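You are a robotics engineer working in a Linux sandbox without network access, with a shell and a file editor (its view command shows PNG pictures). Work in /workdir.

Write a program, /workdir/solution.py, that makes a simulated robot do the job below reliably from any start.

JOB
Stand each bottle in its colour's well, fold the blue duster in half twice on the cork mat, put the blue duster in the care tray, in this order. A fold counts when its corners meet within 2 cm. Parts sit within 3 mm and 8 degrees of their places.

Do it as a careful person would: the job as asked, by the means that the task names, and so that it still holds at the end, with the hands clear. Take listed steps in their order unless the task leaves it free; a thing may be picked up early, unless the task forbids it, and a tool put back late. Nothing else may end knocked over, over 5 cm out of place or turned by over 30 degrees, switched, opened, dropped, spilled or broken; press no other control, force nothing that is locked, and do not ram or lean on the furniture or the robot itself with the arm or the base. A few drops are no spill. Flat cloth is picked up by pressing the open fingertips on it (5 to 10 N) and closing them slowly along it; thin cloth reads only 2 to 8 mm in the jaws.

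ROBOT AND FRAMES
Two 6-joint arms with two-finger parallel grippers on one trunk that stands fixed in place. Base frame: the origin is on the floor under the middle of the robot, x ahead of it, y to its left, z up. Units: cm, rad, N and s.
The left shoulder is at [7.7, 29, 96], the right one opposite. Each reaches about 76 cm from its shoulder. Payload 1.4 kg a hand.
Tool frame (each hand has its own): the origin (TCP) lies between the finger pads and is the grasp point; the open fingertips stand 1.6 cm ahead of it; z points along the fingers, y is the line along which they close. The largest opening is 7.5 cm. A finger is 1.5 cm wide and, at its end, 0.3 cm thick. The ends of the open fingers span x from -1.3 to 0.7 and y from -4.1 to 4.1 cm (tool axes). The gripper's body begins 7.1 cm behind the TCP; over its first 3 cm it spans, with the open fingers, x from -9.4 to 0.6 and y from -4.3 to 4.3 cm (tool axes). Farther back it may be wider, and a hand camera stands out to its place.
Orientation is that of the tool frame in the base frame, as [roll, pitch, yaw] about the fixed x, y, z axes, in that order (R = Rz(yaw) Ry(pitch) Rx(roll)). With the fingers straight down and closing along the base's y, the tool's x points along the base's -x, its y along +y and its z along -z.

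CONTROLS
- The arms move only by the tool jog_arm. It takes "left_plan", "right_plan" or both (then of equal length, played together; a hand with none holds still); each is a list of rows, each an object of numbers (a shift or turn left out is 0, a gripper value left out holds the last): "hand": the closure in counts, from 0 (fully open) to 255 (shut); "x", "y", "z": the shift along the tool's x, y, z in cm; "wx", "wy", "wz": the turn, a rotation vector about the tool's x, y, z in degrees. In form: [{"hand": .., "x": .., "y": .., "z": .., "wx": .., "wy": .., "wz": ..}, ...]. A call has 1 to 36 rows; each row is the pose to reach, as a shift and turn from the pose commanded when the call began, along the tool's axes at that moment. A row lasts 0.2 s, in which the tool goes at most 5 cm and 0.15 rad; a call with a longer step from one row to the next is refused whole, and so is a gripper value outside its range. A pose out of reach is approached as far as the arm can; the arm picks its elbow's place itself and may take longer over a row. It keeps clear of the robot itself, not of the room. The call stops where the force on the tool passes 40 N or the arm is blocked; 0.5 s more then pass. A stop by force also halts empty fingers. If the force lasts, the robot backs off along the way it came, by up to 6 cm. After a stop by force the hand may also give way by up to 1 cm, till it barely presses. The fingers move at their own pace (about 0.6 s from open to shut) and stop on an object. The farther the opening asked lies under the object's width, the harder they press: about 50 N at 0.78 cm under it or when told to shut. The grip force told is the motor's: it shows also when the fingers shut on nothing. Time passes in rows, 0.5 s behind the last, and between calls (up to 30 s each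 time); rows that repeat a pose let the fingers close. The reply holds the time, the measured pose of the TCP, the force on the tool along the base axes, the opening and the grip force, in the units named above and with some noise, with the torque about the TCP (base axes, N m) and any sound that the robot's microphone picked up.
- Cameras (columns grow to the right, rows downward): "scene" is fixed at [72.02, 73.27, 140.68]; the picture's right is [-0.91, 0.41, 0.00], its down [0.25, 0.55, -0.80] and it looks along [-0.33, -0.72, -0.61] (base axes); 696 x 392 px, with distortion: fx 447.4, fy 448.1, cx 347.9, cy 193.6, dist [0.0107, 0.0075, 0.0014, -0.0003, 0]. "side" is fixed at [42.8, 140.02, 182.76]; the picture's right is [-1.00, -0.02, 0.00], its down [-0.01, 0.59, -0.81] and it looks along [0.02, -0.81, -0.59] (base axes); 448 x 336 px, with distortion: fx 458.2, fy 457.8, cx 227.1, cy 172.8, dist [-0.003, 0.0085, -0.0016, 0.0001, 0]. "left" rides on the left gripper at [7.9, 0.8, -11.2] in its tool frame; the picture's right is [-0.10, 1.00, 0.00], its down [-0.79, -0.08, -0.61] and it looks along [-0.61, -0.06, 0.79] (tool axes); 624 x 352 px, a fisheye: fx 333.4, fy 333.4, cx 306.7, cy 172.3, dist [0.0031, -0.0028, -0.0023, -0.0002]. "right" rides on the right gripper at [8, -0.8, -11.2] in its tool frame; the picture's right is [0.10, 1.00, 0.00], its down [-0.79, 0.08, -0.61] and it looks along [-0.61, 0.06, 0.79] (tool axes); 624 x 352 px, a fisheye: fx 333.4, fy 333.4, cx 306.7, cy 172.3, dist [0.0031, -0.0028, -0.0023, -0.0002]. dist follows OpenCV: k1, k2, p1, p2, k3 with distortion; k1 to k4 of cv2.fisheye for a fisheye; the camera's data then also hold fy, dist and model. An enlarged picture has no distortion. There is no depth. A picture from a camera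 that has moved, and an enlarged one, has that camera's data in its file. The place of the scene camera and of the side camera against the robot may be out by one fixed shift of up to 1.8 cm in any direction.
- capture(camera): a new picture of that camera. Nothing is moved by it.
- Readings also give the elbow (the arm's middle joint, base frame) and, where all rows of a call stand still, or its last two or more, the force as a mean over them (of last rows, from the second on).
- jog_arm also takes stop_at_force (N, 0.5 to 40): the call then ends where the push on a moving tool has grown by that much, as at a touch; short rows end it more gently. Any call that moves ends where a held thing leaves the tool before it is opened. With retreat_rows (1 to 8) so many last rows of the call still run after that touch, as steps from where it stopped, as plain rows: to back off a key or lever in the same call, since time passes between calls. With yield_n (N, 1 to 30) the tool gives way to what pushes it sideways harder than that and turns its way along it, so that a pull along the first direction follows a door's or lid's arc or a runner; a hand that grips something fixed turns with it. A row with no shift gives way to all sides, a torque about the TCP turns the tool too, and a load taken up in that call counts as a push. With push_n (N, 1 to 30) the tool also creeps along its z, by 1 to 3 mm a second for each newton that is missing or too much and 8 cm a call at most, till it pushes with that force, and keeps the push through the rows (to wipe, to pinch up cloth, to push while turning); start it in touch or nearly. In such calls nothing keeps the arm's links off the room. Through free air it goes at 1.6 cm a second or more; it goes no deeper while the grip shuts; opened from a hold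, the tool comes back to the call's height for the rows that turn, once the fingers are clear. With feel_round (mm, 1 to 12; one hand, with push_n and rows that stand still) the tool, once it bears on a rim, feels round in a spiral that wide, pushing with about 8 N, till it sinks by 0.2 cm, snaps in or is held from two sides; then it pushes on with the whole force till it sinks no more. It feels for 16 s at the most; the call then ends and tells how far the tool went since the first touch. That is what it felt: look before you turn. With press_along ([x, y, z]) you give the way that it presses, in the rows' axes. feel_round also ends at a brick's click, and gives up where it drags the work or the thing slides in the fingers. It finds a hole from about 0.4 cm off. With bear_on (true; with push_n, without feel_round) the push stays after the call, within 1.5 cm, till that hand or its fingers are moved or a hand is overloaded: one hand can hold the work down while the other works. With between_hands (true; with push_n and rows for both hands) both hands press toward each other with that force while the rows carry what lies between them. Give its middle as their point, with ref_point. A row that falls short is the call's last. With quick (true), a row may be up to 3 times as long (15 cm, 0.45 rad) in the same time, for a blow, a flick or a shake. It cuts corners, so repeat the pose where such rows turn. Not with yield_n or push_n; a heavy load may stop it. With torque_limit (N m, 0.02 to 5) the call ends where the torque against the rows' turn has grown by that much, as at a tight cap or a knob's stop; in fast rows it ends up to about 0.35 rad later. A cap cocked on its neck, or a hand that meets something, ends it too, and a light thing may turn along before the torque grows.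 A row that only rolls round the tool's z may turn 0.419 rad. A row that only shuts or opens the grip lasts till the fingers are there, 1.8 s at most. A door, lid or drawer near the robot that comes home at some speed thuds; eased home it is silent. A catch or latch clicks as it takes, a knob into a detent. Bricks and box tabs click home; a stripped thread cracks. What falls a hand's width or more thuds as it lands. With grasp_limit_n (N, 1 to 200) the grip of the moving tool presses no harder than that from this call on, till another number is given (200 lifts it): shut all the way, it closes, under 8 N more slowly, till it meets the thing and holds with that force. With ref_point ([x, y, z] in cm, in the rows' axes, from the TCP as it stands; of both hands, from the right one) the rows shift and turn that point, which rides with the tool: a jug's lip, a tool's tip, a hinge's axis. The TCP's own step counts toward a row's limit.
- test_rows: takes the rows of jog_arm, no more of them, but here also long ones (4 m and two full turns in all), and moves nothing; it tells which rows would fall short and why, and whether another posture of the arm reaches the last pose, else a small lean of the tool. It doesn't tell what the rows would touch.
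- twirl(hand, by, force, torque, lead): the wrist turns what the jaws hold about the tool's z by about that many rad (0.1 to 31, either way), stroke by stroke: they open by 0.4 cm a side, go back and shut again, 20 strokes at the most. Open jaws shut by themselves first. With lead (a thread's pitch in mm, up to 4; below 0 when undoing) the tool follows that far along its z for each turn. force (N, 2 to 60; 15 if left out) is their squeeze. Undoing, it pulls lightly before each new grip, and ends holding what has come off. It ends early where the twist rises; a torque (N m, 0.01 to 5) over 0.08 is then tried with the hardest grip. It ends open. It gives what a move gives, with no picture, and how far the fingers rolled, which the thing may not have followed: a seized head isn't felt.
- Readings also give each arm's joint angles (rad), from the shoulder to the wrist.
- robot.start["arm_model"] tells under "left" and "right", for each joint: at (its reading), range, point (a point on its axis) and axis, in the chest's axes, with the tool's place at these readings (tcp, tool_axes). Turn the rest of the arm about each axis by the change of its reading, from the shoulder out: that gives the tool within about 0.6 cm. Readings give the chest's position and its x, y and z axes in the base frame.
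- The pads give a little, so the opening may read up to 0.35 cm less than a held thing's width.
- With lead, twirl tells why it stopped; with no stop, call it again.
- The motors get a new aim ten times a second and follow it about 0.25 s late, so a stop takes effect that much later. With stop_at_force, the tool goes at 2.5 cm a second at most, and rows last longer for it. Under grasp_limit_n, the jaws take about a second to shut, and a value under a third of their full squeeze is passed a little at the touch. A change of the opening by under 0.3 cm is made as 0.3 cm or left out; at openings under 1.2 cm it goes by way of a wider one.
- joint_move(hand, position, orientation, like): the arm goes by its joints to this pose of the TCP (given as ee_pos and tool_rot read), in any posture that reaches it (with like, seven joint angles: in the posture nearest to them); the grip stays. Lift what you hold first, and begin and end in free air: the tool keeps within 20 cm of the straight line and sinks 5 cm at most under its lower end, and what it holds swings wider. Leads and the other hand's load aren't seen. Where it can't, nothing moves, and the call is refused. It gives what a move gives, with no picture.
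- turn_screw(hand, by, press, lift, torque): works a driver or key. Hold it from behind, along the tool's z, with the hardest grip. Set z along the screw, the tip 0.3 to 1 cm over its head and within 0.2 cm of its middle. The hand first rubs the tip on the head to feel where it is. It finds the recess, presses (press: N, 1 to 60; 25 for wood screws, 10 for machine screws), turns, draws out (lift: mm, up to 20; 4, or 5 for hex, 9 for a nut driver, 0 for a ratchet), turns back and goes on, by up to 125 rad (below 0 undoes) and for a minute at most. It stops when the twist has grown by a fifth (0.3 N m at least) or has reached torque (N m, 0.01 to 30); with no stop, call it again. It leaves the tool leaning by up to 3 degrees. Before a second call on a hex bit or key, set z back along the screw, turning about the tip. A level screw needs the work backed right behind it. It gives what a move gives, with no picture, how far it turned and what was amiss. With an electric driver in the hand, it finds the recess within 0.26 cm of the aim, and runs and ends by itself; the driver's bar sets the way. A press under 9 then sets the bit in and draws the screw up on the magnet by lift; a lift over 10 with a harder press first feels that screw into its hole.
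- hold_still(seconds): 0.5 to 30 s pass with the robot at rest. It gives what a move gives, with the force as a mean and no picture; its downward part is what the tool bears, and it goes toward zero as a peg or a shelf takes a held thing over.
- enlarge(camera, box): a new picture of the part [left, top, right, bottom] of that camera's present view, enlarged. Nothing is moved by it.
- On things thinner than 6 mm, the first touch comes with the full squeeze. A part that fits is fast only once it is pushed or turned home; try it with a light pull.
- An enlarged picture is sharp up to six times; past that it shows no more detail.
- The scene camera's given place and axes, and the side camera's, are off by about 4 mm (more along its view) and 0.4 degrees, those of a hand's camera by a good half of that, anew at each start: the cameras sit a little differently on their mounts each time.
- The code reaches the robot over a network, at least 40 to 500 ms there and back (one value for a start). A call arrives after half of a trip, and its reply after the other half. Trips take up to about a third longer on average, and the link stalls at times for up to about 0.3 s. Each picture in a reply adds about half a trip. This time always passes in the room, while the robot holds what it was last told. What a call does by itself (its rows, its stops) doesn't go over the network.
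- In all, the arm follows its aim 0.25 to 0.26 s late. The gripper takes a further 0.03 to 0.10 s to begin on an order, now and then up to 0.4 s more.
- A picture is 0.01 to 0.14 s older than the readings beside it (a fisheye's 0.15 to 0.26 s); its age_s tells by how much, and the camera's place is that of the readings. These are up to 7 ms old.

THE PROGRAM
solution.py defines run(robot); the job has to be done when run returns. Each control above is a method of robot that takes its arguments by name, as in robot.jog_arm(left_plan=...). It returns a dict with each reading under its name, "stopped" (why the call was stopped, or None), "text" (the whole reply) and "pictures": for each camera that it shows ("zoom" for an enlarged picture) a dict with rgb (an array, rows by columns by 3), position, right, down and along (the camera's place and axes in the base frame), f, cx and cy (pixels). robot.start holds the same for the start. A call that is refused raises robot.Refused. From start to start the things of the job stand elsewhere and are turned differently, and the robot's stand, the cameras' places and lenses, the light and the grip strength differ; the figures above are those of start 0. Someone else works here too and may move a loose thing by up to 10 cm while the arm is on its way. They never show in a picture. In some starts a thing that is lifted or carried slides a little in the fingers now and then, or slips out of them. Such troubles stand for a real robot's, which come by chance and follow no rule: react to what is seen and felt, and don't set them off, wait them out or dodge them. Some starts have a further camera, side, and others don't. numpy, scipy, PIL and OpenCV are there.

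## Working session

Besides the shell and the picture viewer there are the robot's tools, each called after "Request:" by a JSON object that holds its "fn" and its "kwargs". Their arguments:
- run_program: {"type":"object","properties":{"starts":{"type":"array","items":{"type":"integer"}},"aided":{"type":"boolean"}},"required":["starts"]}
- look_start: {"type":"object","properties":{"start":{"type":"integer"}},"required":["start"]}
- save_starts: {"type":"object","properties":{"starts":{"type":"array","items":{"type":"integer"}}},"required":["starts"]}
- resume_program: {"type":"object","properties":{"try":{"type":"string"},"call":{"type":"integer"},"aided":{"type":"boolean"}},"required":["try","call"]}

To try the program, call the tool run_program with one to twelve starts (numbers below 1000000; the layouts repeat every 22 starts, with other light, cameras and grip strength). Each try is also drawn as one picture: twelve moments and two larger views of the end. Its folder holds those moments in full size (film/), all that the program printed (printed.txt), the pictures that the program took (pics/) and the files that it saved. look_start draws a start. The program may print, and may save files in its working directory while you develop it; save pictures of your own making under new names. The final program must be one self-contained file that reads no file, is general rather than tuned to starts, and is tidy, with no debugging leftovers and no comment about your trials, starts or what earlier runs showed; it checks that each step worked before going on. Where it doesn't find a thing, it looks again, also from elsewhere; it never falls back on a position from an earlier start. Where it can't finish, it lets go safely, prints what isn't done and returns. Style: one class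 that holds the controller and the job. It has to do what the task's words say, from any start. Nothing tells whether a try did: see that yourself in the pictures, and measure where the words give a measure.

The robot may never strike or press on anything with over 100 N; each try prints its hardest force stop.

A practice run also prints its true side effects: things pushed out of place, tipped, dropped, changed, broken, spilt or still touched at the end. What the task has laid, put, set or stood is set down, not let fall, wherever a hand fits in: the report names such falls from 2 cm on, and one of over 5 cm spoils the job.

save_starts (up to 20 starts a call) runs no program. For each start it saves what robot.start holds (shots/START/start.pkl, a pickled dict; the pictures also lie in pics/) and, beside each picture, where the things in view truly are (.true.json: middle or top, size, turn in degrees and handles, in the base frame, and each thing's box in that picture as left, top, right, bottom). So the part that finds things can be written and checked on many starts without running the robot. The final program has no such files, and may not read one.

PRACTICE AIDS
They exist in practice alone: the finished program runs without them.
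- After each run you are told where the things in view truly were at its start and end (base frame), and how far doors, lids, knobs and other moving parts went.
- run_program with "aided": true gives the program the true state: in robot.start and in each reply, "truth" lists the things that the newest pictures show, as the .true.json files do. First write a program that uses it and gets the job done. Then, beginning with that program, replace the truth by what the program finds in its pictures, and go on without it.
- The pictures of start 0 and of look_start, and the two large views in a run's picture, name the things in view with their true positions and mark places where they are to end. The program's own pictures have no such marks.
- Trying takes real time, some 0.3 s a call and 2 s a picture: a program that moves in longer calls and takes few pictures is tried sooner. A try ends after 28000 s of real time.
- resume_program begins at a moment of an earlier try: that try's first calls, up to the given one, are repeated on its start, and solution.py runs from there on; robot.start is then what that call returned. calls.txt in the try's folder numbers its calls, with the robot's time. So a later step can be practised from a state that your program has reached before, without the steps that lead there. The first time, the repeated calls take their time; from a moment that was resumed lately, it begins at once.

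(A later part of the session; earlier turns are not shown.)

```bash
cd /workdir; cat src/20_outline.py src/30_ctl.py
```

```text
# ---------------------------------------------------------------- the duster's outline

def make_map(grid, mask, unseen, views):
    """The duster seen from above: its area, outline and the corners of that outline."""
    depth = MAP_STEP * ndimage.gaussian_filter(
        ndimage.distance_transform_edt(mask) - ndimage.distance_transform_edt(~mask), 1)

    def depth_at(points):
        cells = np.moveaxis((points - grid[0, 0])[..., ::-1] / MAP_STEP, -1, 0)
        return ndimage.map_coordinates(depth, cells.reshape(2, -1), order=1,
                                       mode="nearest").reshape(cells.shape[1:])

    contour = max(cv2.findContours(mask.astype(np.uint8), cv2.RETR_EXTERNAL,
                                   cv2.CHAIN_APPROX_NONE)[0], key=len)
    outline = grid[0, 0] + MAP_STEP * contour[::-1, 0]
    ahead, behind = (np.roll(outline, steps, 0) - outline for steps in (-11, 11))
    angles = np.arctan2((across(ahead) * behind).sum(1), (ahead * behind).sum(1)) % (2 * np.pi)
    angles = ndimage.gaussian_filter1d(angles, 1.5, mode="wrap")
    sharpest = angles == ndimage.minimum_filter1d(angles, 21, mode="wrap")
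    return SimpleNamespace(
        grid=grid, mask=mask, views=views, depth_at=depth_at, outline=outline, angles=angles,
        tips=np.flatnonzero(sharpest & (angles < 2.6)), middle=grid[mask].mean(0),
        area=mask.sum() * MAP_STEP ** 2, hidden=(unseen & (abs(depth + 0.7) < 0.25)).sum() * MAP_STEP ** 2 / 0.5)


def make_spot(place, inward, width=3.6):
    """Where to pinch: between the fingertips, which close along `inward` from this opening."""
    return SimpleNamespace(place=place, inward=inward, width=width, slide=0.8, force=7, corner=False)


def spot_at_tip(duster, tip, width=3.6):
    """A pinch along the middle of a tip of the outline."""
    point = duster.outline[tip]
    near = duster.grid[duster.mask & (norm(duster.grid - point) < 5)]
    inward = unit(near.mean(0) - point)
    return make_spot(point + (0.6 + width / 2) * inward, inward, width)


def spot_on_edge(duster, end, other_end, width=3.6):
    """A pinch along an edge of the outline, as near to its end as the fingers find cloth."""
    along = unit(other_end - end)
    steps = np.arange(-1, 8, 0.1)[:, None]
    lines = [end + side * 1.2 * across(along) + steps * along for side in (1, -1)]
    line = max(lines, key=lambda points: duster.depth_at(points).mean())
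    first = np.argmax(duster.depth_at(line) > 0.4)
    return make_spot(line[first] + along * width / 2, along, width)


def is_edge(duster, first, second):
    """Whether the outline runs straight from one of its points to another."""
    count = len(duster.outline)
    if (second - first) % count > count / 2:
        first, second = second, first
    points = np.roll(duster.outline, -first, 0)[:(second - first) % count + 1]
    inward = (points - points[0]) @ across(unit(points[-1] - points[0]))
    return inward.min() > -1.6 and inward.max() < 2.2 and norm(points[-1] - points[0]) < DUSTER_SIDE + 1.5


def corner_odds(duster, drawn, known):
    """For each tip of the outline, the odds that it is one of the duster's own corners.

    What trailed when it was last `drawn` out is a corner; so is what lies where one was let go."""
    points = duster.outline[duster.tips]
    odds = 0.4 * np.clip(2.5 - duster.angles[duster.tips], 0.1, 1)
    if drawn is not None:
        behind = points @ drawn - (duster.outline @ drawn).min()
        odds += 0.55 * np.clip(1.2 - behind / 9, 0, 1)
    for place in known:
        nearest = norm(points - place).argmin()
        odds[nearest] += 0.45 * (norm(points[nearest] - place) < 5)
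    return odds.clip(0, 0.95)


def pairs_to_spread(duster, odds):
    """Pairs of pinches, those first that most likely take two corners of one edge."""
    pairs = []
    for pair in itertools.combinations(range(len(odds)), 2):
        tips, chances = duster.tips[list(pair)], odds[list(pair)]
        ends = duster.outline[tips]
        span = norm(ends[1] - ends[0])
        if span > 14:
            edge = is_edge(duster, *tips)
            merit = (chances.sum() + 0.5 * chances.max() + min(span, 26) / 60
                     + 0.5 * edge * chances.max() * min(span / 26, 1) - 0.5 * (span > DUSTER_SIDE + 1.5))
            pairs.append((merit, tips, chances, edge))
    for _, tips, chances, edge in sorted(pairs, key=lambda pair: -pair[0]):
        ends = duster.outline[tips]
        spots = ([spot_on_edge(duster, *ends), spot_on_edge(duster, *ends[::-1])] if edge
                 else [spot_at_tip(duster, tip) for tip in tips])
        for spot, chance in zip(spots, chances):
            spot.corner = chance > 0.6
        yield spots


def square_corner(duster, tip):
    """The place of a flat, square corner at a tip of the outline, or None if it is blunt or askew."""
    points = np.roll(duster.outline, -tip, 0)
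    lines = []
    for flank in (points[:60], points[:-60:-1]):
        flank = flank[abs(norm(flank - points[0]) - 5) < 3]
        if len(flank) < 10:
            return None
        along = np.linalg.svd(flank - flank.mean(0))[2][0]
        lines.append((flank.mean(0), along * np.sign(along @ (flank[-1] - flank[0]))))
    (first, ahead), (second, behind) = lines
    if abs(ahead @ behind) > 0.35:
        return None
    corner = first + ahead * np.linalg.solve(np.c_[ahead, -behind], second - first)[0]
    return corner if norm(points - corner).min() < 0.9 else None


def clean_edges(duster):
    """Pairs of flat, square corners with a whole edge of the duster between them."""
    corners = {tip: square_corner(duster, tip) for tip in duster.tips}
    corners = {tip: corner for tip, corner in corners.items() if corner is not None}
    return [(corners[first], corners[second]) for first, second in itertools.combinations(corners, 2)
            if norm(corners[first] - corners[second]) > DUSTER_SIDE - 2.5 and is_edge(duster, first, second)]


class CareKitJob:
    """The controller of both arms and the job that they do."""

    def __init__(self, robot):
        self.robot = robot
        self.state = robot.start
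        chest = np.array(self.state["chest position"])
        self.arms = {h: arm_geometry(self.state["arm_model"][h], chest) for h in HANDS}
        self.errors = {h: np.zeros(len(ARM_SPREAD)) for h in HANDS}
        self.edges_seen = {h: [] for h in HANDS}
        self.fixed = [name for name in robot.start["pictures"] if name not in HANDS]
        self.errors.update({name: np.zeros(6) for name in self.fixed})
        self.gains = {name: np.ones(3, np.float32) for name in self.errors}
        self.views = {name: self.make_view(name, picture)
                      for name, picture in robot.start["pictures"].items()}
        self.mat = self.mat_yaw = self.bench = self.duster_place = None
        self.bottles, self.wells, self.seated, self.tray = {}, {}, set(), None
        self.slides = {}

    # ------------------------------------------------------------ cameras and calibration

    def make_view(self, name, picture):
        axes = np.array([picture[key] for key in ("right", "down", "along")], float).T
        view = SimpleNamespace(
            name=name, rgb=picture["rgb"] * self.gains[name],
            given=(np.array(picture["position"], float), Rotation.from_matrix(axes).as_matrix()),
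            focal=np.array([picture["f"], picture.get("fy", picture["f"])]),
            centre=np.array([picture["cx"], picture["cy"]]),
            dist=np.array(picture.get("dist", np.zeros(5)), float),
            fisheye=picture.get("model") == "fisheye",
            tool=self.reading(name) if name in HANDS else None)
        return self.locate(view)

    def camera_pose(self, view, error):
        position, axes = view.given
        if view.tool is None:
            return position + error[:3], turn(error[3:]) @ axes
        real = true_pose(self.arms[view.name], error, *view.tool)
        mount = view.tool[1].T
        return (real[0] + real[1] @ (mount @ (position - view.tool[0]) + error[15:18]),
                real[1] @ turn(error[18:]) @ mount @ axes)

    def locate(self, view):
        view.position, view.axes = self.camera_pose(view, self.errors[view.name])
        return view

    def mat_corners(self):
        return at_height(rectangle(self.mat, self.mat_yaw, MAT_SIDE), self.mat[2])

    def find_mat(self):
        """Search the fixed cameras' pictures for a cork square, then fit it and them exactly."""
        step, chest = 0.6, np.array(self.state["chest position"])
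        grid = plane_grid(chest + [50, 0, 0], 66, step)
        cells = plane_grid(np.zeros(2), 0.62 * MAT_SIDE, step)
        best = -np.inf
        for z in chest[2] - np.arange(10, 36, 1.5):
            warm = sum(np.nan_to_num(np.clip(sample(
                warmth(self.views[name].rgb), project(self.views[name], at_height(grid, z))),
                0.02, 0.2) - 0.11) for name in self.fixed).astype(np.float32)
            for yaw in np.radians(np.arange(-12, 13, 3)):
                depth = MAT_SIDE / 2 - abs(cells @ turn(UP * yaw)[:2, :2]).max(-1)
                template = np.sign(depth) * (abs(depth) < 2.5)
                score = cv2.filter2D(warm, -1, template.astype(np.float32))
                if score.max() > best:
                    best = score.max()
                    self.mat = at_height(grid.reshape(-1, 2)[score.argmax()], z)
                    self.mat_yaw = yaw
        for reach in (14, 6, 3):
            self.fit_mat(reach)
        self.bench, self.duster_place = self.mat[2] - MAT_THICKNESS, self.mat[:2]

    def balance(self, view):
        """Set a camera's colour gains so that the bench round the mat comes out mid grey."""
        corners = rectangle(self.mat, self.mat_yaw, MAT_SIDE + 4)
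        band = np.linspace(corners, np.roll(corners, 1, 0), 40)
        values = np.nan_to_num(sample(view.rgb, project(view, at_height(band, self.bench))))
        values = values[(abs(warmth(values)) < 0.13) & (values.sum(-1) > 150)]
        if len(values) > 10:
            gain = (125 / np.median(values, 0)).astype(np.float32)
            self.gains[view.name] *= gain
            view.rgb *= gain

    def look(self, name):
        """A new picture; one from a hand also refines that arm's calibration."""
        if name in HANDS:
            time.sleep(STEADYING_TIME)
        view = self.make_view(name, self.robot.capture(camera=name)["pictures"][name])
        if name in HANDS:
            self.calibrate(view)
        self.views[name] = view
        return view

    def look_closer(self, name, points):
        """An enlarged picture that holds these points, as far as the camera sees them."""
        size = self.views[name].rgb.shape[1::-1]
        pixels = project(self.views[name], points).reshape(-1, 2)
        low, high = np.clip([pixels.min(0), pixels.max(0)], 0, size)
        if (high - low).min() < 12:
            return self.look(name)
        reply = self.robot.enlarge(camera=name, box=[int(edge) for edge in (*low, *high)])
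        return self.make_view(name, reply["pictures"]["zoom"])

    def fit_mat(self, reach):
        middle, yaw = self.mat, self.mat_yaw
        seen = {name: mat_edge_rays(self.views[name], self.mat_corners(), reach)
                for name in self.fixed}
        seen = {name: edges for name, edges in seen.items() if edges}
        if not seen:
            raise Unfinished("the cork mat was not found")

        def misfit(x):
            parts = [x[4:] / np.tile(CAMERA_SPREAD, len(seen))]
            for error, (name, (rays, ends)) in zip(x[4:].reshape(-1, 6), seen.items()):
                moved = (ends - middle) @ turn(UP * x[3]).T + middle + x[:3]
                miss = edge_misfit(*self.camera_pose(self.views[name], error), rays, moved)
                parts.append(np.arcsinh(miss / 0.5))
            return np.concatenate(parts)

        start = np.concatenate([np.zeros(4)] + [self.errors[name] for name in seen])
        x = least_squares(misfit, start, x_scale="jac").x
        self.mat, self.mat_yaw = middle + x[:3], yaw + x[3]
        for error, name in zip(x[4:].reshape(-1, 6), seen):
            self.errors[name] = error
            self.locate(self.views[name])

    def calibrate(self, view):
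        """Refine an arm's errors by the mat's edges in one more picture of its camera."""
        hand, seen = view.name, self.edges_seen[view.name]

        def misfit(x, pictures):
            error = x * ARM_SPREAD
            return np.concatenate([x] + [
                np.arcsinh(edge_misfit(*self.camera_pose(v, error), *edges)) * 3 / len(edges[0]) ** 0.5
                for v, edges in pictures])

        seen[:] = seen[:4] + seen[4:][-6:]
        for reach in (36, 12, 4) if not seen else (16, 5) if len(seen) < 4 else (6,):
            edges = mat_edge_rays(view, self.mat_corners(), reach)
            if edges is None:
                return
            fit = least_squares(misfit, self.errors[hand] / ARM_SPREAD,
                                args=(seen + [(view, edges)],), max_nfev=12)
            self.errors[hand] = fit.x * ARM_SPREAD
            self.locate(view)
        seen.append((view, edges))

    # ------------------------------------------------------------ moving

    def reading(self, hand):
        return (np.array(self.state[hand + "_ee_pos"], float),
                Rotation.from_euler("xyz", self.state[hand + "_tool_rot"]).as_matrix())

    def pose(self, hand):
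        return true_pose(self.arms[hand], self.errors[hand], *self.reading(hand))

    def opening(self, hand):
        return self.state[hand + "_gripper_width"]

    def jog(self, plans, **options):
        self.state = self.robot.jog_arm(**{h + "_plan": rows for h, rows in plans.items()}, **options)
        return self.state["stopped"]

    def move(self, paths, speed=4.0, opening=None, **options):
        """Lead hands in step along straight lines through world poses, `speed` cm a row.

        Returns why the robot stopped early, or None."""
        begin = {hand: self.reading(hand) for hand in paths}
        track = {hand: [begin[hand]] for hand in paths}
        for goals in zip(*paths.values()):
            legs = {}
            for hand, goal in zip(paths, goals):
                position, axes = read_pose(self.arms[hand], self.errors[hand], *goal)
                start = track[hand][-1]
                legs[hand] = start, position - start[0], turn_vector(start[1].T @ axes)
            count = int(max(max(norm(shift) / speed, norm(spin) / 0.14)
                            for _, shift, spin in legs.values())) + 1
            for hand, (start, shift, spin) in legs.items():
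                track[hand] += [(start[0] + shift * part, start[1] @ turn(spin * part))
                                for part in np.arange(1, count + 1) / count]
        for first in range(0, len(track[hand]) - 1, 36):
            plans = {}
            for hand, poses in track.items():
                origin, axes = poses[first]
                plans[hand] = [make_row(axes.T @ (p - origin), turn_vector(axes.T @ r), opening)
                               for p, r in poses[first + 1:first + 37]]
            if self.jog(plans, **options):
                return self.state["stopped"]
        return None

    def shift(self, hand, by, **options):
        position, axes = self.pose(hand)
        return self.move({hand: [(position + by, axes)]}, **options)

    def settle(self, goals, within=0.12):
        """Work off what the soft joints leave of the way to these poses."""
        for _ in range(4):
            off = {hand: [goal] for hand, goal in goals.items()
                   if norm(self.pose(hand)[0] - goal[0]) > within}
            if not off or self.move(off):
                return

    def set_fingers(self, hands, opening, **options):
        return self.jog({hand: [make_row(opening=opening)] for hand in hands}, **options)

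    def margin(self, hand, pose):
        """How far a world pose stays from the arm's limits and its camera from the robot's body."""
        arm, error = self.arms[hand], self.errors[hand]
        real = true_pose(arm, error, *pose)
        position, axes = 2 * pose[0] - real[0], pose[1] @ real[1].T @ pose[1]
        camera = position + axes @ HAND_BALLS[-1, :3] - arm.base
        shelf = max(camera[0] - SHELF_CORNER[0], camera[2] - SHELF_CORNER[1])
        column = max(norm(camera[:2]) - COLUMN_CORNER[0], camera[2] - COLUMN_CORNER[1])
        return min(inverse(arm, position, axes)[1], shelf / 8, column / 8)

    def outward(self, hand, point):
        return bearing(point[:2] - self.arms[hand].base[:2])

    def reachable(self, hand, position, tilt=0.3, roll=0.0, heading=None):
        """The pose at this place whose lean is nearest to `tilt` and well within reach."""
        heading = self.outward(hand, position) if heading is None else heading
        poses = [(np.asarray(position, float), tool_axes(heading, lean, roll))
                 for lean in sorted(np.arange(0, 1.7, 0.06), key=lambda lean: abs(lean - tilt))]
        return max(poses, key=lambda pose: min(self.margin(hand, pose), 0.14))

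    def body(self, hand, pose, opening):
        """Centres and radii of balls that hold the fingers, the hand and the forearm."""
        finger = FINGER_BALLS + [0, opening / 2, 0, 0]
        balls = np.r_[finger, finger * [1, -1, 1, 1], HAND_BALLS]
        arm = self.arms[hand]
        points = forward(arm, inverse(arm, *pose)[0])[2]
        return (np.r_[pose[0] + balls[:, :3] @ pose[1].T, np.linspace(points[3], points[2], 5)],
                np.r_[balls[:, 3], [4.5] * 5])

    def clearance(self, centres, radii, ignore=None):
        """Least gap between balls and the bench, the tray and the bottles."""
        gaps = [centres[:, 2] - self.bench]
        if self.tray is not None:
            local = abs((centres[:, :2] - self.tray.middle) @ turn(UP * self.tray.yaw)[:2, :2])
            gaps.append(norm(np.maximum(np.c_[local - TRAY_SIZE / 2, gaps[0] - TRAY_HEIGHT], 0)))
        for colour, foot in self.bottles.items():
            if colour != ignore:
                aside, above = norm(centres[:, :2] - foot[:2]), centres[:, 2] - foot[2]
                for radius, top in ((BOTTLE_RADIUS, CAP_SPAN[0]), (CAP_RADIUS, CAP_SPAN[1])):
                    gaps.append(norm(np.maximum(np.c_[aside - radius, above - top], 0)))
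        return (np.min(gaps, 0) - radii).min()

    def joint_path(self, hand, start, goal):
        """Poses along an even turn of all joints, arched upward as far as the way needs."""
        arm = self.arms[hand]
        first, last = inverse(arm, *start)[0], inverse(arm, *goal)[0]
        parts = np.linspace(0, 1, 13)[1:-1]
        enough = min(3.0, *(self.clearance(*self.body(hand, pose, 5)) for pose in (start, goal)))
        for lift in (0, 0.12, 0.25, 0.4, 0.55):
            joints = first + parts[:, None] * (last - first)
            joints[:, 1] -= lift * np.sin(np.pi * parts) ** 0.5
            path = [forward(arm, angles)[:2] for angles in joints]
            if min(self.clearance(*self.body(hand, pose, 5)) for pose in path) > enough - 0.3:
                break
        return path

    def travel(self, goals, opening=None):
        """Move hands through free air to these poses."""
        paths = {hand: self.joint_path(hand, self.pose(hand), goal) for hand, goal in goals.items()}
        length = max(norm(self.pose(h)[0] - goal[0]) + 30 * norm(turn_vector(self.pose(h)[1].T @ goal[1]))
                     for h, goal in goals.items())
        every = 6 if length < 20 else 3 if length < 60 else 2
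        return self.move({hand: paths[hand][every - 1::every] + [goals[hand]] for hand in goals},
                         speed=4.8, opening=opening)

    def lookout(self, hand, heading, out=22.0, height=23.0):
        """A pose near the shoulder from which the hand's camera overlooks the bench."""
        place = self.arms[hand].base[:2] + out * direction(heading)
        return self.reachable(hand, at_height(place, self.bench + height), 0.0)

    def get_bearings(self):
        """Find the mat and calibrate the cameras and the arms by it."""
        self.find_mat()
        for hand in HANDS:
            self.calibrate(self.views[hand])
        for view in self.views.values():
            self.balance(view)
        toward = {hand: self.outward(hand, self.mat) for hand in HANDS}
        for left, right in (((toward["left"] - 0.2, 33, 17), (toward["right"] - 0.25, 36, 21)),
                            ((toward["left"] + 0.3, 22, 23), (toward["right"] - 0.5, 22, 23))):
            self.travel({"left": self.lookout("left", *left), "right": self.lookout("right", *right)})
            for hand in HANDS:
                self.look(hand)

    def note(self, *values):
        pass
```

```bash
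cd /workdir; cat src/40_bottles.py
```

```text
    # ------------------------------------------------------------ bottles and wells

    def search_well(self, colour, views, centre, half, step):
        """The best match of a coloured ring at the tray's height, and how much of it shows."""
        grid = at_height(plane_grid(centre, half + 4, step), self.bench + TRAY_HEIGHT)
        radius = norm(plane_grid(np.zeros(2), 4, step))
        ring = (radius > RING_RADII[0]) & (radius < RING_RADII[1])
        around = ~ring & (radius > 1.2) & (radius < 3.6)
        template = (ring / ring.sum() - around / around.sum()).astype(np.float32)
        scores = [cv2.filter2D(shows_colour(sample(view.rgb, project(view, grid)), colour)
                               .astype(np.float32), -1, template) for view in views]
        best = np.argmax(sum(np.maximum(score, 0) for score in scores))
        return grid.reshape(-1, 3)[best], max(score.flat[best] for score in scores)

    def search_bottle(self, colour, views, centre, half, foot_z):
        """The foot of the best match of an upright bottle, and the match's score (up to 1)."""
        feet = at_height(plane_grid(centre, half, 0.3), foot_z)
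        scores = []
        for view in views:
            has = shows_colour(view.rgb, colour).astype(np.float32)
            toward = at_height(unit(view.position[:2] - feet[..., :2]), 0) * BOTTLE_RADIUS
            side = np.cross(UP, toward)

            def share(*offsets):
                return np.nan_to_num(np.mean([sample(has, project(view, feet + offset))
                                              for offset in offsets], 0))

            label = share(*(0.75 * toward + 0.65 * k * side + z * UP
                            for k in (-1, 1) for z in (3.0, 5.0, 6.9)))
            cap = share(*(0.35 * k * side + z * UP for k in (-1, 1) for z in (9.3, 10.6)))
            blank = share(toward + 1.5 * UP, toward + 8.0 * UP, 1.4 * side + 4 * UP,
                          -1.4 * side + 4 * UP, side + 10.5 * UP, -side + 10.5 * UP)
            scores.append(np.maximum(0.7 * label + 0.3 * cap - blank, 0))
        total = cv2.GaussianBlur(sum(scores), (0, 0), 1)
        return feet.reshape(-1, 3)[total.argmax()], max(s.flat[total.argmax()] for s in scores)

    def find_well(self, colour, views):
        """Look for a well's ring and note its place. Tells whether it was seen."""
        place, score = self.search_well(colour, views, self.mat - [0, 20, 0], 45, 0.25)
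        if score > 0.25:
            self.wells[colour] = self.search_well(colour, views, place, 0.5, 0.05)[0]
        return score > 0.25

    def find_bottle(self, colour, views):
        """Look for a standing bottle and note its place. Tells whether it was seen."""
        z = self.bench + TRAY_FLOOR * (colour in self.seated)
        foot, score = self.search_bottle(colour, views, self.mat - [0, 20, 0], 42, z)
        if score > 0.45:
            self.bottles[colour] = fit_rims(colour, views, bottle_rim, foot, UP, [0.6, 0.6, 0.2, 1e-3])[0]
        return score > 0.45

    def find_kit(self, views, held=None):
        """Find the bottles, the wells and from these the tray. Tells whether all were seen."""
        for colour in COLOURS:
            if colour != held and not self.find_bottle(colour, views):
                return False
            if colour in self.seated:
                self.wells[colour] = at_height(self.bottles[colour], self.bench + TRAY_HEIGHT)
            elif not self.find_well(colour, views):
                return False
        rings = np.array(list(self.wells.values()))[:, :2]
        middle = rings.mean(0)
        away = across(np.linalg.svd(rings - middle)[2][0])
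        away *= np.sign(away @ middle)
        self.tray = SimpleNamespace(middle=middle - WELLS_FROM_TRAY_MIDDLE * away,
                                    bed=middle - WELLS_FROM_TRAY_BED * away, yaw=bearing(away))
        return norm(rings - middle).max() < 9

    def seek_kit(self):
        """Look for bottles and tray, from more and more places till all are found."""
        if self.find_kit([self.look(name) for name in self.fixed] + [self.views["right"]]):
            return
        for heading in (0.3, -0.1, 0.7):
            self.travel({"right": self.lookout("right", heading)}, FULL_OPENING)
            if self.find_kit([self.look(name) for name in (*self.fixed, "right")]):
                return
        raise Unfinished("a bottle or its well was not found")

    def room(self, pose, opening, colour):
        """Least gap between the right hand and all but one bottle, less for want of reach."""
        gap = self.clearance(*self.body("right", pose, opening), ignore=colour)
        return min(gap, 1.5) + 20 * min(self.margin("right", pose) - 0.12, 0)

    def best_hold(self, colour, foot, tilt):
        """The roomiest pose of this lean round a bottle standing at `foot`, and its merit."""
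        point, options = foot + BOTTLE_GRASP_HEIGHT * UP, []
        for aside in (0, 0.2, -0.2, 0.4, -0.4, 0.65, -0.65, 1.0, -1.0):
            axes = tool_axes(self.outward("right", point) + aside, tilt)
            places = point, point + CARRY_HEIGHT * UP, point - STAND_OFF * axes[:, 2]
            room = min(self.room((place, axes), BOTTLE_OPENING, colour) for place in places)
            options.append((room - 0.5 * abs(aside), (point, axes)))
        return max(options, key=lambda option: option[0])

    def plan_bottle(self, colour):
        """The best lean to take a bottle and to stand it in its well, and its merit."""
        feet = self.bottles[colour], at_height(self.wells[colour], self.bench + TRAY_FLOOR)
        return max((min(self.best_hold(colour, foot, tilt)[0] for foot in feet)
                    - 0.4 * abs(tilt - 0.45), tilt) for tilt in np.arange(0.05, 1.1, 0.1))

    def take_bottle(self, colour, tilt):
        """Come up to a bottle, look again, and grip it. Tells whether it is held."""
        point, axes = self.best_hold(colour, self.bottles[colour], tilt)[1]
        self.travel({"right": (point - STAND_OFF * axes[:, 2], axes)}, BOTTLE_OPENING)
        expected, view = self.bottles[colour], self.look("right")
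        if not self.find_bottle(colour, [view]) or norm(self.bottles[colour] - expected) > 1.5:
            return False
        point = at_height(self.bottles[colour], self.bench + BOTTLE_GRASP_HEIGHT)
        if self.move({"right": [(point, axes)]}, speed=2.5) is None:
            self.settle({"right": (point, axes)}, 0.25)
            self.set_fingers(["right"], 0, grasp_limit_n=BOTTLE_GRIP)
            if self.holds_bottle():
                del self.bottles[colour]
                return True
        self.let_go_of_bottle()
        return False

    def holds_bottle(self):
        return abs(self.opening("right") - 2 * BOTTLE_RADIUS) < 0.6

    def let_go_of_bottle(self):
        self.set_fingers(["right"], BOTTLE_OPENING - 0.5)
        self.shift("right", -STAND_OFF * self.pose("right")[1][:, 2])

    def carry_bottle(self, goal):
        """Take the held bottle to a pose, low over the bench and round what stands in the way."""
        start = self.pose("right")
        spin = turn_vector(start[1].T @ goal[1])
        vias = at_height(plane_grid((start[0] + goal[0]) / 2, 12, 4), goal[0][2]).reshape(-1, 3)
        ways = [[via] for via in sorted(vias, key=lambda p: norm(p - start[0]) + norm(p - goal[0]))]
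        ways.append([place + BOTTLE_HEIGHT * UP for place in (start[0], goal[0])])
        for way in ways:
            places = np.array([start[0], *way, goal[0]])
            parts = np.r_[0, np.cumsum(norm(np.diff(places, axis=0)))] + 1e-6
            path = [(np.array([np.interp(part, parts, values) for values in places.T]),
                     start[1] @ turn(spin * part / parts[-1]))
                    for part in np.linspace(0, parts[-1], int(parts[-1] / 2.5) + 2)[1:]]
            if all(self.clearance(pose[0][None] - 2 * UP, BOTTLE_RADIUS) > 1.2
                   and self.room(pose, 2 * BOTTLE_RADIUS, None) > 0.3 for pose in path[1:-1]):
                break
        return self.move({"right": path})

    def sight_held_bottle(self, colour, grip):
        """From one picture: the held bottle's foot and axis in tool axes, and the well below."""
        view = self.look("right")
        position, axes = self.pose("right")
        foot, axis, share = fit_rims(colour, [view], bottle_rim, position + axes @ grip[0],
                                     axes @ grip[1], [0.5, 0.5, 0.7, 0.06])
        girth = at_height(direction(np.arange(0, 2 * np.pi, 0.4)).T, 0) * (BOTTLE_RADIUS + 0.12)
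        blank_out(view, np.r_[foot + girth, foot + CAP_SPAN[0] * axis + girth])
        ring = self.search_well(colour, [view], self.wells[colour], 2.0, 0.1)[0]
        ring, _, ring_share = fit_rims(colour, [view], ring_rim, ring, UP, [0.6, 0.6, 0.4, 1e-3])
        self.note("held", (foot - position) @ axes, axis, share, "ring", ring, ring - self.wells[colour], ring_share)
        return ((foot - position) @ axes, axis @ axes), ring if ring_share > 0.15 else None

    def lower_bottle(self, grip, ring):
        """Lower the held bottle into the ring, and up again if it meets the rim. Tells if it's in."""
        axes = self.pose("right")[1]
        lean = np.cross(axes @ grip[1], UP)
        axes = turn(unit(lean) * max(norm(lean) - 0.025, 0)) @ axes

        def step_to(height):
            self.move({"right": [(ring + height * UP - axes @ grip[0], axes)]}, speed=0.7)
            position, turned = self.pose("right")
            self.note("step", height, position + turned @ grip[0] - ring)
            return position + turned @ grip[0] - ring

        off = step_to(1.4)
        for _ in range(6):
            if norm(off[:2]) < 0.15 and off[2] < 0.8 or norm(off[:2]) > 1:
                break
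            off = step_to(max(min(off[2] - 0.4, 0.7), min(off[2], 0.3)))
        depth = TRAY_HEIGHT - TRAY_FLOOR
        if norm(off[:2]) < 0.5 and any(step_to(-1.0)[2] < -0.55 for _ in range(2)):
            if any(step_to(-depth - 0.1)[2] < 0.6 - depth for _ in range(2)):
                return True
        self.shift("right", (1.8 - off[2] + depth) * UP)
        return False

    def bring_bottle(self, colour, tilt):
        """Carry the held bottle to the tray, look whether that is still there, then go on to hold
        it over its well. Tells whether it is still held."""
        for short in (12, 12, 0):
            floor = at_height(self.wells[colour], self.bench + TRAY_FLOOR)
            point, axes = self.best_hold(colour, floor, tilt)[1]
            point = point + at_height(-short * direction(self.tray.yaw), CARRY_HEIGHT)
            if norm(point - self.pose("right")[0]) > 3:
                self.carry_bottle((point, axes))
                if not self.holds_bottle():
                    return False
                if short:
                    self.find_kit([self.look(name) for name in self.fixed], colour)
        return True

    def seat_bottle(self, colour, tilt):
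        """Carry the held bottle to its well, put it in and let go."""
        up = self.pose("right")[1][2]
        grip = -BOTTLE_GRASP_HEIGHT * up, up
        self.shift("right", CARRY_HEIGHT * UP, speed=2.5)
        for _ in range(5):
            if not self.holds_bottle() or not self.bring_bottle(colour, tilt):
                return
            grip, ring = self.sight_held_bottle(colour, grip)
            if ring is not None and self.lower_bottle(grip, ring):
                break
        else:
            raise Unfinished(f"the {colour} bottle does not go into its well")
        floor = at_height(self.wells[colour], self.bench + TRAY_FLOOR)
        self.let_go_of_bottle()
        foot, axis, share = fit_rims(colour, [self.look("right")], bottle_rim, floor, UP,
                                     [0.5, 0.5, 0.7, 0.01])
        self.note("seated", foot - floor, axis, share)
        if share > 0.3 and norm(foot - floor) < 1.2:
            self.seated.add(colour)

    def stand_bottles(self):
        for _ in range(9):
            self.seek_kit()
            plans = {colour: self.plan_bottle(colour) for colour in COLOURS if colour not in self.seated}
            if not plans:
                return
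            colour = max(plans, key=lambda c: plans[c][0] - 0.02 * self.bottles[c][0])
            self.note("plans", plans)
            if self.take_bottle(colour, plans[colour][1]):
                self.seat_bottle(colour, plans[colour][1])
        raise Unfinished("a bottle could not be stood in its well")
```

```bash
cd /workdir; cat src/50_duster.py src/60_fold.py
```

```text
    # ------------------------------------------------------------ seeing the duster

    def duster_votes(self, view, grid):
        """For cells on the mat's plane: 1 where a view shows the duster, -1 where it shows none."""
        rgb = np.nan_to_num(sample(view.rgb, project(view, at_height(grid, self.mat[2] + 0.1))))
        warm, light = warmth(rgb), rgb.sum(-1)
        inside = MAT_SIDE / 2 - abs((grid - self.mat[:2]) @ turn(UP * self.mat_yaw)[:2, :2]).max(-1)
        bare = np.where(inside > 0.3, warm > 0.06, (warm > -0.07) & (light > 220) & (light < 560))
        return (warm < -0.08).astype(np.float32) - bare

    def look_at_duster(self, hands=("left",)):
        """Map the duster from the fixed cameras and these hands' cameras."""
        grid = plane_grid(self.mat, 34, MAP_STEP)
        around = at_height(rectangle(self.mat, self.mat_yaw, MAT_SIDE + 8), self.mat[2])
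        views = [self.look_closer(name, around) for name in self.fixed]
        views += [self.look(hand) for hand in hands]
        votes = np.array([self.duster_votes(view, grid) for view in views])
        mask = ndimage.binary_opening((votes.max(0) > 0) & (votes.min(0) >= 0), iterations=2)
        parts, count = ndimage.label(mask)
        if count == 0:
            return None
        mask = ndimage.binary_fill_holes(parts == 1 + np.bincount(parts[mask])[1:].argmax())
        return make_map(grid, mask, ~votes.any(0), views)

    def overlook(self, hand, point):
        """A pose from which a hand's camera sees the place past its own fingers."""
        place = point[:2] - 19 * direction(self.outward(hand, point))
        if hand == "right":
            place[1] = min(place[1], -8)
        return self.reachable(hand, at_height(place, self.mat[2] + 29), 0.2)

    def survey_duster(self):
        """Stand back and map the duster; look from elsewhere too where a part is hidden."""
        for attempt, hands in enumerate((("left",), ("left",), HANDS)):
            self.travel({hand: self.overlook(hand, self.duster_place) if hand in hands
                         else self.lookout(hand, 0.1) for hand in HANDS}, FULL_OPENING)
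            duster = self.look_at_duster(hands)
            if duster is not None:
                self.duster_place = duster.middle
                if duster.hidden < 3 or attempt == 2:
                    return duster
        raise Unfinished("the duster was not found")

    def shift_seen(self, hand, duster, point):
        """How far a hand's camera sees the duster's outline near a point off the map's, or None
        if it isn't there any more."""
        reach, half = 6, 25
        votes = self.duster_votes(self.look(hand), plane_grid(point, half * MAP_STEP, MAP_STEP))
        mapped = duster.depth_at(plane_grid(point, (half + reach) * MAP_STEP, MAP_STEP)) > 0
        match = cv2.matchTemplate(2 * mapped.astype(np.float32) - 1, votes, cv2.TM_CCORR)
        match /= abs(votes).sum() + 1
        shifts = -plane_grid(np.zeros(2), reach * MAP_STEP, MAP_STEP)
        best = (match - 0.01 * norm(shifts) ** 2).argmax()
        self.note("seen", hand, shifts.reshape(-1, 2)[best], match.flat[best], match[reach, reach])
        there = mapped[reach:-reach, reach:-reach]
        if match.flat[best] > 0.9:
            return shifts.reshape(-1, 2)[best]
        return np.zeros(2) if (votes[there] < 0).mean() < 0.2 else None

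    # ------------------------------------------------------------ handling the duster

    def tip(self, hand):
        position, axes = self.pose(hand)
        return position + axes @ FINGERTIP

    def heading(self, hand):
        return bearing(-across(self.pose(hand)[1][:2, 1]))

    def tip_pose(self, hand, point, heading, tilt=0.1):
        """The pose with the fingertips at a point that is nearest to this heading and lean."""
        outward = self.outward(hand, point)
        aside = wrap(heading - outward)
        steepest = min(0.9 + 0.08 * (point[2] - self.mat[2]), 1.6)
        options = sorted(itertools.product(np.linspace(0, 1, 7), np.arange(0.03, steepest, 0.07)),
                         key=lambda option: 1.5 * option[0] * abs(aside) + abs(option[1] - tilt))
        best = -np.inf, None
        for part, lean in options:
            axes = tool_axes(outward + aside * (1 - part), lean)
            pose = point - axes @ FINGERTIP, axes
            margin = self.margin(hand, pose)
            if margin > 0.1:
                return pose
            best = max(best, (margin, pose), key=lambda option: option[0])
        return best[1]

    def pinch_pose(self, hand, spot, height):
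        outward = self.outward(hand, spot.place)
        heading = outward + wrap(bearing(spot.inward) + np.pi / 2 - outward, np.pi)
        return self.tip_pose(hand, at_height(spot.place, self.mat[2] + height), heading)

    def can_pinch(self, spots):
        """How well the hands reach their spots and keep apart; below 0 they don't."""
        poses = {hand: self.pinch_pose(hand, spot, 0.5) for hand, spot in spots.items()}
        merits = [min(10 * self.margin(hand, pose) - 0.3, 0.7) + 0.3 * -pose[1][2, 2]
                  for hand, pose in poses.items()]
        bodies = [self.body(hand, pose, 4) for hand, pose in poses.items()]
        merits += [self.clearance(centres[10:], radii[10:]) + 1 for centres, radii in bodies]
        if len(bodies) == 2:
            (left, left_radii), (right, right_radii) = bodies
            merits.append(((norm(left[:, None] - right) - left_radii[:, None] - right_radii).min() - 2) / 4)
        return min(merits)

    def bear_and_slide(self, hand, first, last, inward, force):
        """Bear on the mat while the opening goes from `first` to `last` and the hand follows
        `inward` by as much as each finger does, so that the outer one does the sliding."""
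        axes = self.pose(hand)[1]
        down, inward = axes.T @ -UP, axes.T @ at_height(inward, 0)
        gap = self.tip(hand)[2] - self.mat[2] + 0.8
        rows = [make_row(down * gap * part, opening=first) for part in (0.4, 0.7, 1, 1, 1)]
        for opening in np.linspace(first, last, int(abs(last - first) / self.pinch_step) + 1)[1:]:
            rows.append(make_row(gap * down + inward * (first - opening) / 2, opening=opening))
        return self.jog({hand: rows}, push_n=force, press_along=down.tolist(), grasp_limit_n=200)

    pinch_step = 0.55

    def press(self, hand, spot):
        """Pinch up a ridge of cloth, and note which finger is the outer one."""
        closing = unit(self.pose(hand)[1][:2, 1])
        self.slides[hand] = spot.slide * np.sign(closing @ spot.inward)
        if self.bear_and_slide(hand, spot.width, 0, self.slides[hand] * closing, spot.force):
            self.bear_and_slide(hand, self.opening(hand), 0, self.slides[hand] * closing, spot.force)

    def pinch(self, spots, duster):
        """Pinch the duster at a spot for each hand. Tells whether all hold it."""
        widths = {hand: spot.width for hand, spot in spots.items()}
        self.travel({hand: self.pinch_pose(hand, spot, 7) for hand, spot in spots.items()},
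                    max(widths.values()))
        for hand, spot in spots.items():
            shift = self.shift_seen(hand, duster, spot.place)
            if shift is None:
                return False
            spot.place = spot.place + shift
        for height in (2.0, 0.9):
            self.move({hand: [self.pinch_pose(hand, spot, height)] for hand, spot in spots.items()},
                      speed=2.5)
        for hand, spot in spots.items():
            self.note("tip off", hand, self.tip(hand) - at_height(spot.place, self.mat[2]))
            self.press(hand, spot)
        self.set_fingers(spots, 0)
        self.move({hand: [(self.pose(hand)[0] + 4.5 * UP, self.pose(hand)[1])] for hand in spots},
                  speed=2)
        self.note("lifted", *[self.opening(hand) for hand in spots])
        if all(self.holds_duster(hand) for hand in spots):
            return True
        self.put_down(spots)
        return False

    def holds_duster(self, hand):
        return 0.06 < self.opening(hand) < 2.5

    def lead(self, ways, headings, speed=3.5, **options):
        """Lead fingertips in step along straight lines through points."""
        paths = {hand: [] for hand in ways}
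        last = {hand: self.tip(hand) for hand in ways}
        for points in zip(*ways.values()):
            count = int(max(norm(p - last[h]) for h, p in zip(ways, points)) / (2 * speed)) + 1
            for hand, point in zip(ways, points):
                paths[hand] += [self.tip_pose(hand, p, headings[hand])
                                for p in np.linspace(last[hand], point, count + 1)[1:]]
                last[hand] = point
        return self.move(paths, speed=speed, **options)

    def put_down(self, hands, smooth=False):
        """Set down what the hands hold where they are, open them and lift them clear.

        To `smooth` it, they bear on it as they open, and so wipe out the ridges they pinched."""
        headings = {hand: self.heading(hand) for hand in hands}
        if max(self.tip(hand)[2] for hand in hands) > self.mat[2] + 1.8:
            self.lead({h: [at_height(self.tip(h), self.mat[2] + 0.8)] for h in hands}, headings)
        for hand in hands if smooth else ():
            self.bear_and_slide(hand, 0, 4.5, self.slides[hand] * unit(self.pose(hand)[1][:2, 1]), 3)
        self.set_fingers(hands, 4.5)
        self.lead({hand: [self.tip(hand) + 7 * UP] for hand in hands}, headings)

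    def work_place(self):
        """The middle of the part of the mat where both hands reach the open duster best."""
        play = (MAT_SIDE - DUSTER_SIDE) / 2 - 1.5
        return np.clip([47.0, 0.0], self.mat[:2] - play, self.mat[:2] + play)

    def trail(self):
        """With one hand: hang the duster up, then draw it out over the mat toward the left."""
        hand = next(hand for hand in HANDS if self.holds_duster(hand))
        length, headings = 1.4 * DUSTER_SIDE, {hand: self.heading(hand)}
        end = np.array([self.work_place()[0] - 4, self.mat[1] + 17, self.mat[2]])
        top = end + [0, -length, length]
        self.lead({hand: [(self.tip(hand) + top) / 2 + 10 * UP, top]}, headings)
        self.state = self.robot.hold_still(seconds=0.5)
        self.lead({hand: [top + [0, 9, -7], end + [0, -4, 3], end + 0.8 * UP]}, headings)
        self.put_down([hand])
        return {hand: end[:2]}

    def hang(self):
        """With both hands: lift the duster clear, square it to the robot and pull it taut.

        Returns the hands' headings and the span between them."""
        left, right = self.tip("left"), self.tip("right")
        span, angle = norm(left - right), wrap(bearing(left - right) - np.pi / 2)
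        first = (left + right) / 2
        last = np.array([self.arms["left"].base[0] + 18, self.work_place()[1], self.mat[2] + DUSTER_SIDE + 3])
        headings = {hand: self.heading(hand) - angle for hand in HANDS}
        ways = {hand: [] for hand in HANDS}
        for part in (0.25, 0.5, 0.75, 1):
            middle = first + (last - first) * [part ** 2, part, np.sin(part * np.pi / 2)]
            half = at_height(direction(np.pi / 2 + angle * (1 - part)), 0) * span / 2
            ways["left"].append(middle + half)
            ways["right"].append(middle - half)
        self.lead(ways, headings)
        half = np.array([0, 0.7 * DUSTER_SIDE, 0])
        self.lead({"left": [last + half], "right": [last - half]}, headings, stop_at_force=6)
        return headings, norm(self.tip("left") - self.tip("right"))

    def draw_out(self, headings, span, far, height):
        """Lay the hanging duster out away from the robot, till the fingertips are at x = `far`."""
        ways = {}
        for hand, side in zip(HANDS, (1, -1)):
            top = np.array([self.tip(hand)[0], self.work_place()[1] + side * span / 2, self.tip(hand)[2]])
            end = np.array([far, top[1], self.mat[2] + height])
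            ways[hand] = [top + [8, 0, -5], end + [-5, 0, 2], end]
        self.lead(ways, headings)

    def spread(self):
        """With both hands: hang the duster up and lay it out. Returns where each hand let go."""
        headings, span = self.hang()
        place, base = self.work_place(), self.arms["right"].base
        far = base[0] + (REACH ** 2 - (place[1] - span / 2 - base[1]) ** 2) ** 0.5
        self.draw_out(headings, span - 0.7, min(far, place[0] + DUSTER_SIDE / 2), 0.8)
        places = {hand: self.tip(hand)[:2] for hand in HANDS if self.holds_duster(hand)}
        self.put_down(HANDS, self.smooth)
        return places

    smooth = True

    def best_hands(self, *spots):
        """Which hand should take which spot, or None if they can't."""
        options = [dict(zip(hands, spots)) for hands in itertools.permutations(HANDS, len(spots))]
        if len(spots) == 2:
            options = [o for o in options if unit(o["left"].place - o["right"].place)[1] > -0.45]
        merits = [self.can_pinch(option) for option in options]
        self.note("hands", [list(o) for o in options], merits)
        return options[np.argmax(merits)] if max(merits) > 0 else None

    def open_duster(self):
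        """Take the duster by its likeliest corners and lay it out, again and again till it lies
        open with a whole edge flat. Returns its map and the pinches at that edge's ends."""
        drawn, known = None, []
        for _ in range(self.rounds):
            duster = self.survey_duster()
            for ends in clean_edges(duster) if duster.area > 0.7 * DUSTER_SIDE ** 2 else ():
                spots = self.best_hands(spot_on_edge(duster, *ends), spot_on_edge(duster, *ends[::-1]))
                if spots and (spots["left"].place + spots["right"].place)[0] / 2 < duster.middle[0] - 7:
                    self.planned(duster, spots)
                    return duster, spots
            odds = corner_odds(duster, drawn, known)
            self.note("odds", odds, (duster.outline[duster.tips] - self.mat[:2]).round().tolist())
            spots = next(filter(None, (self.best_hands(*pair) for pair in
                                       itertools.islice(pairs_to_spread(duster, odds), 4))), None)
            if spots is None:
                spots = {"left": spot_at_tip(duster, duster.tips[odds.argmax()])}
                spots["left"].corner = odds.max() > 0.6
            self.planned(duster, spots)
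            if self.pinch(spots, duster):
                places = self.spread() if len(spots) == 2 else self.trail()
                drawn = np.array([1.0, 0.0] if len(spots) == 2 else [0.0, 1.0])
                known = [place for hand, place in places.items() if spots[hand].corner]
        raise Unfinished("the duster could not be laid open")

    rounds = 8

    def planned(self, duster, spots):
        pass

    # ------------------------------------------------------------ folding

    def fold_once(self, duster, spots):
        """Hang the duster by the ends of an edge, lay it out, and bring that edge back onto the
        opposite one. Tells whether it came to that."""
        if not self.pinch(spots, duster):
            return False
        headings, span = self.hang()
        headings, place = dict.fromkeys(HANDS, 0.0), self.work_place()
        near, span = place[0] - DUSTER_SIDE / 2, span - 0.7
        self.draw_out(headings, span, near + DUSTER_SIDE - 3.5, 3)
        self.stage("drawn")
        ends = {hand: np.array([near + 1.2, place[1] + side * span / 2, self.mat[2]])
                for hand, side in zip(HANDS, (1, -1))}
        self.lead({hand: [end + [21, 0, 8], end + [14, 0, 10.5], end + [7, 0, 8], end + [3, 0, 4]]
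                   for hand, end in ends.items()}, headings, speed=2.5)
        duster = self.look_at_duster(HANDS)
        points = duster.outline[duster.tips]
        corners = {}
        for hand, side in zip(HANDS, (1, -1)):
            tip = duster.tips[np.argmax(points @ [-1, side])]
            corner = square_corner(duster, tip)
            self.note("under", hand, duster.outline[tip] - self.mat[:2], None if corner is None else corner - self.mat[:2])
            corners[hand] = duster.outline[tip] if corner is None else corner
        along, middle = unit(corners["left"] - corners["right"]), (corners["left"] + corners["right"]) / 2
        headings = dict.fromkeys(HANDS, bearing(-across(along)))
        for height in (2.2, 0.9):
            self.lead({hand: [at_height(middle + side * along * span / 2 - 1.2 * across(along), self.mat[2] + height)]
                       for hand, side in zip(HANDS, (1, -1))}, headings, speed=1.5)
        self.stage("placed")
        self.put_down(HANDS, smooth=True)
        return True

    def stage(self, name):
        pass
```

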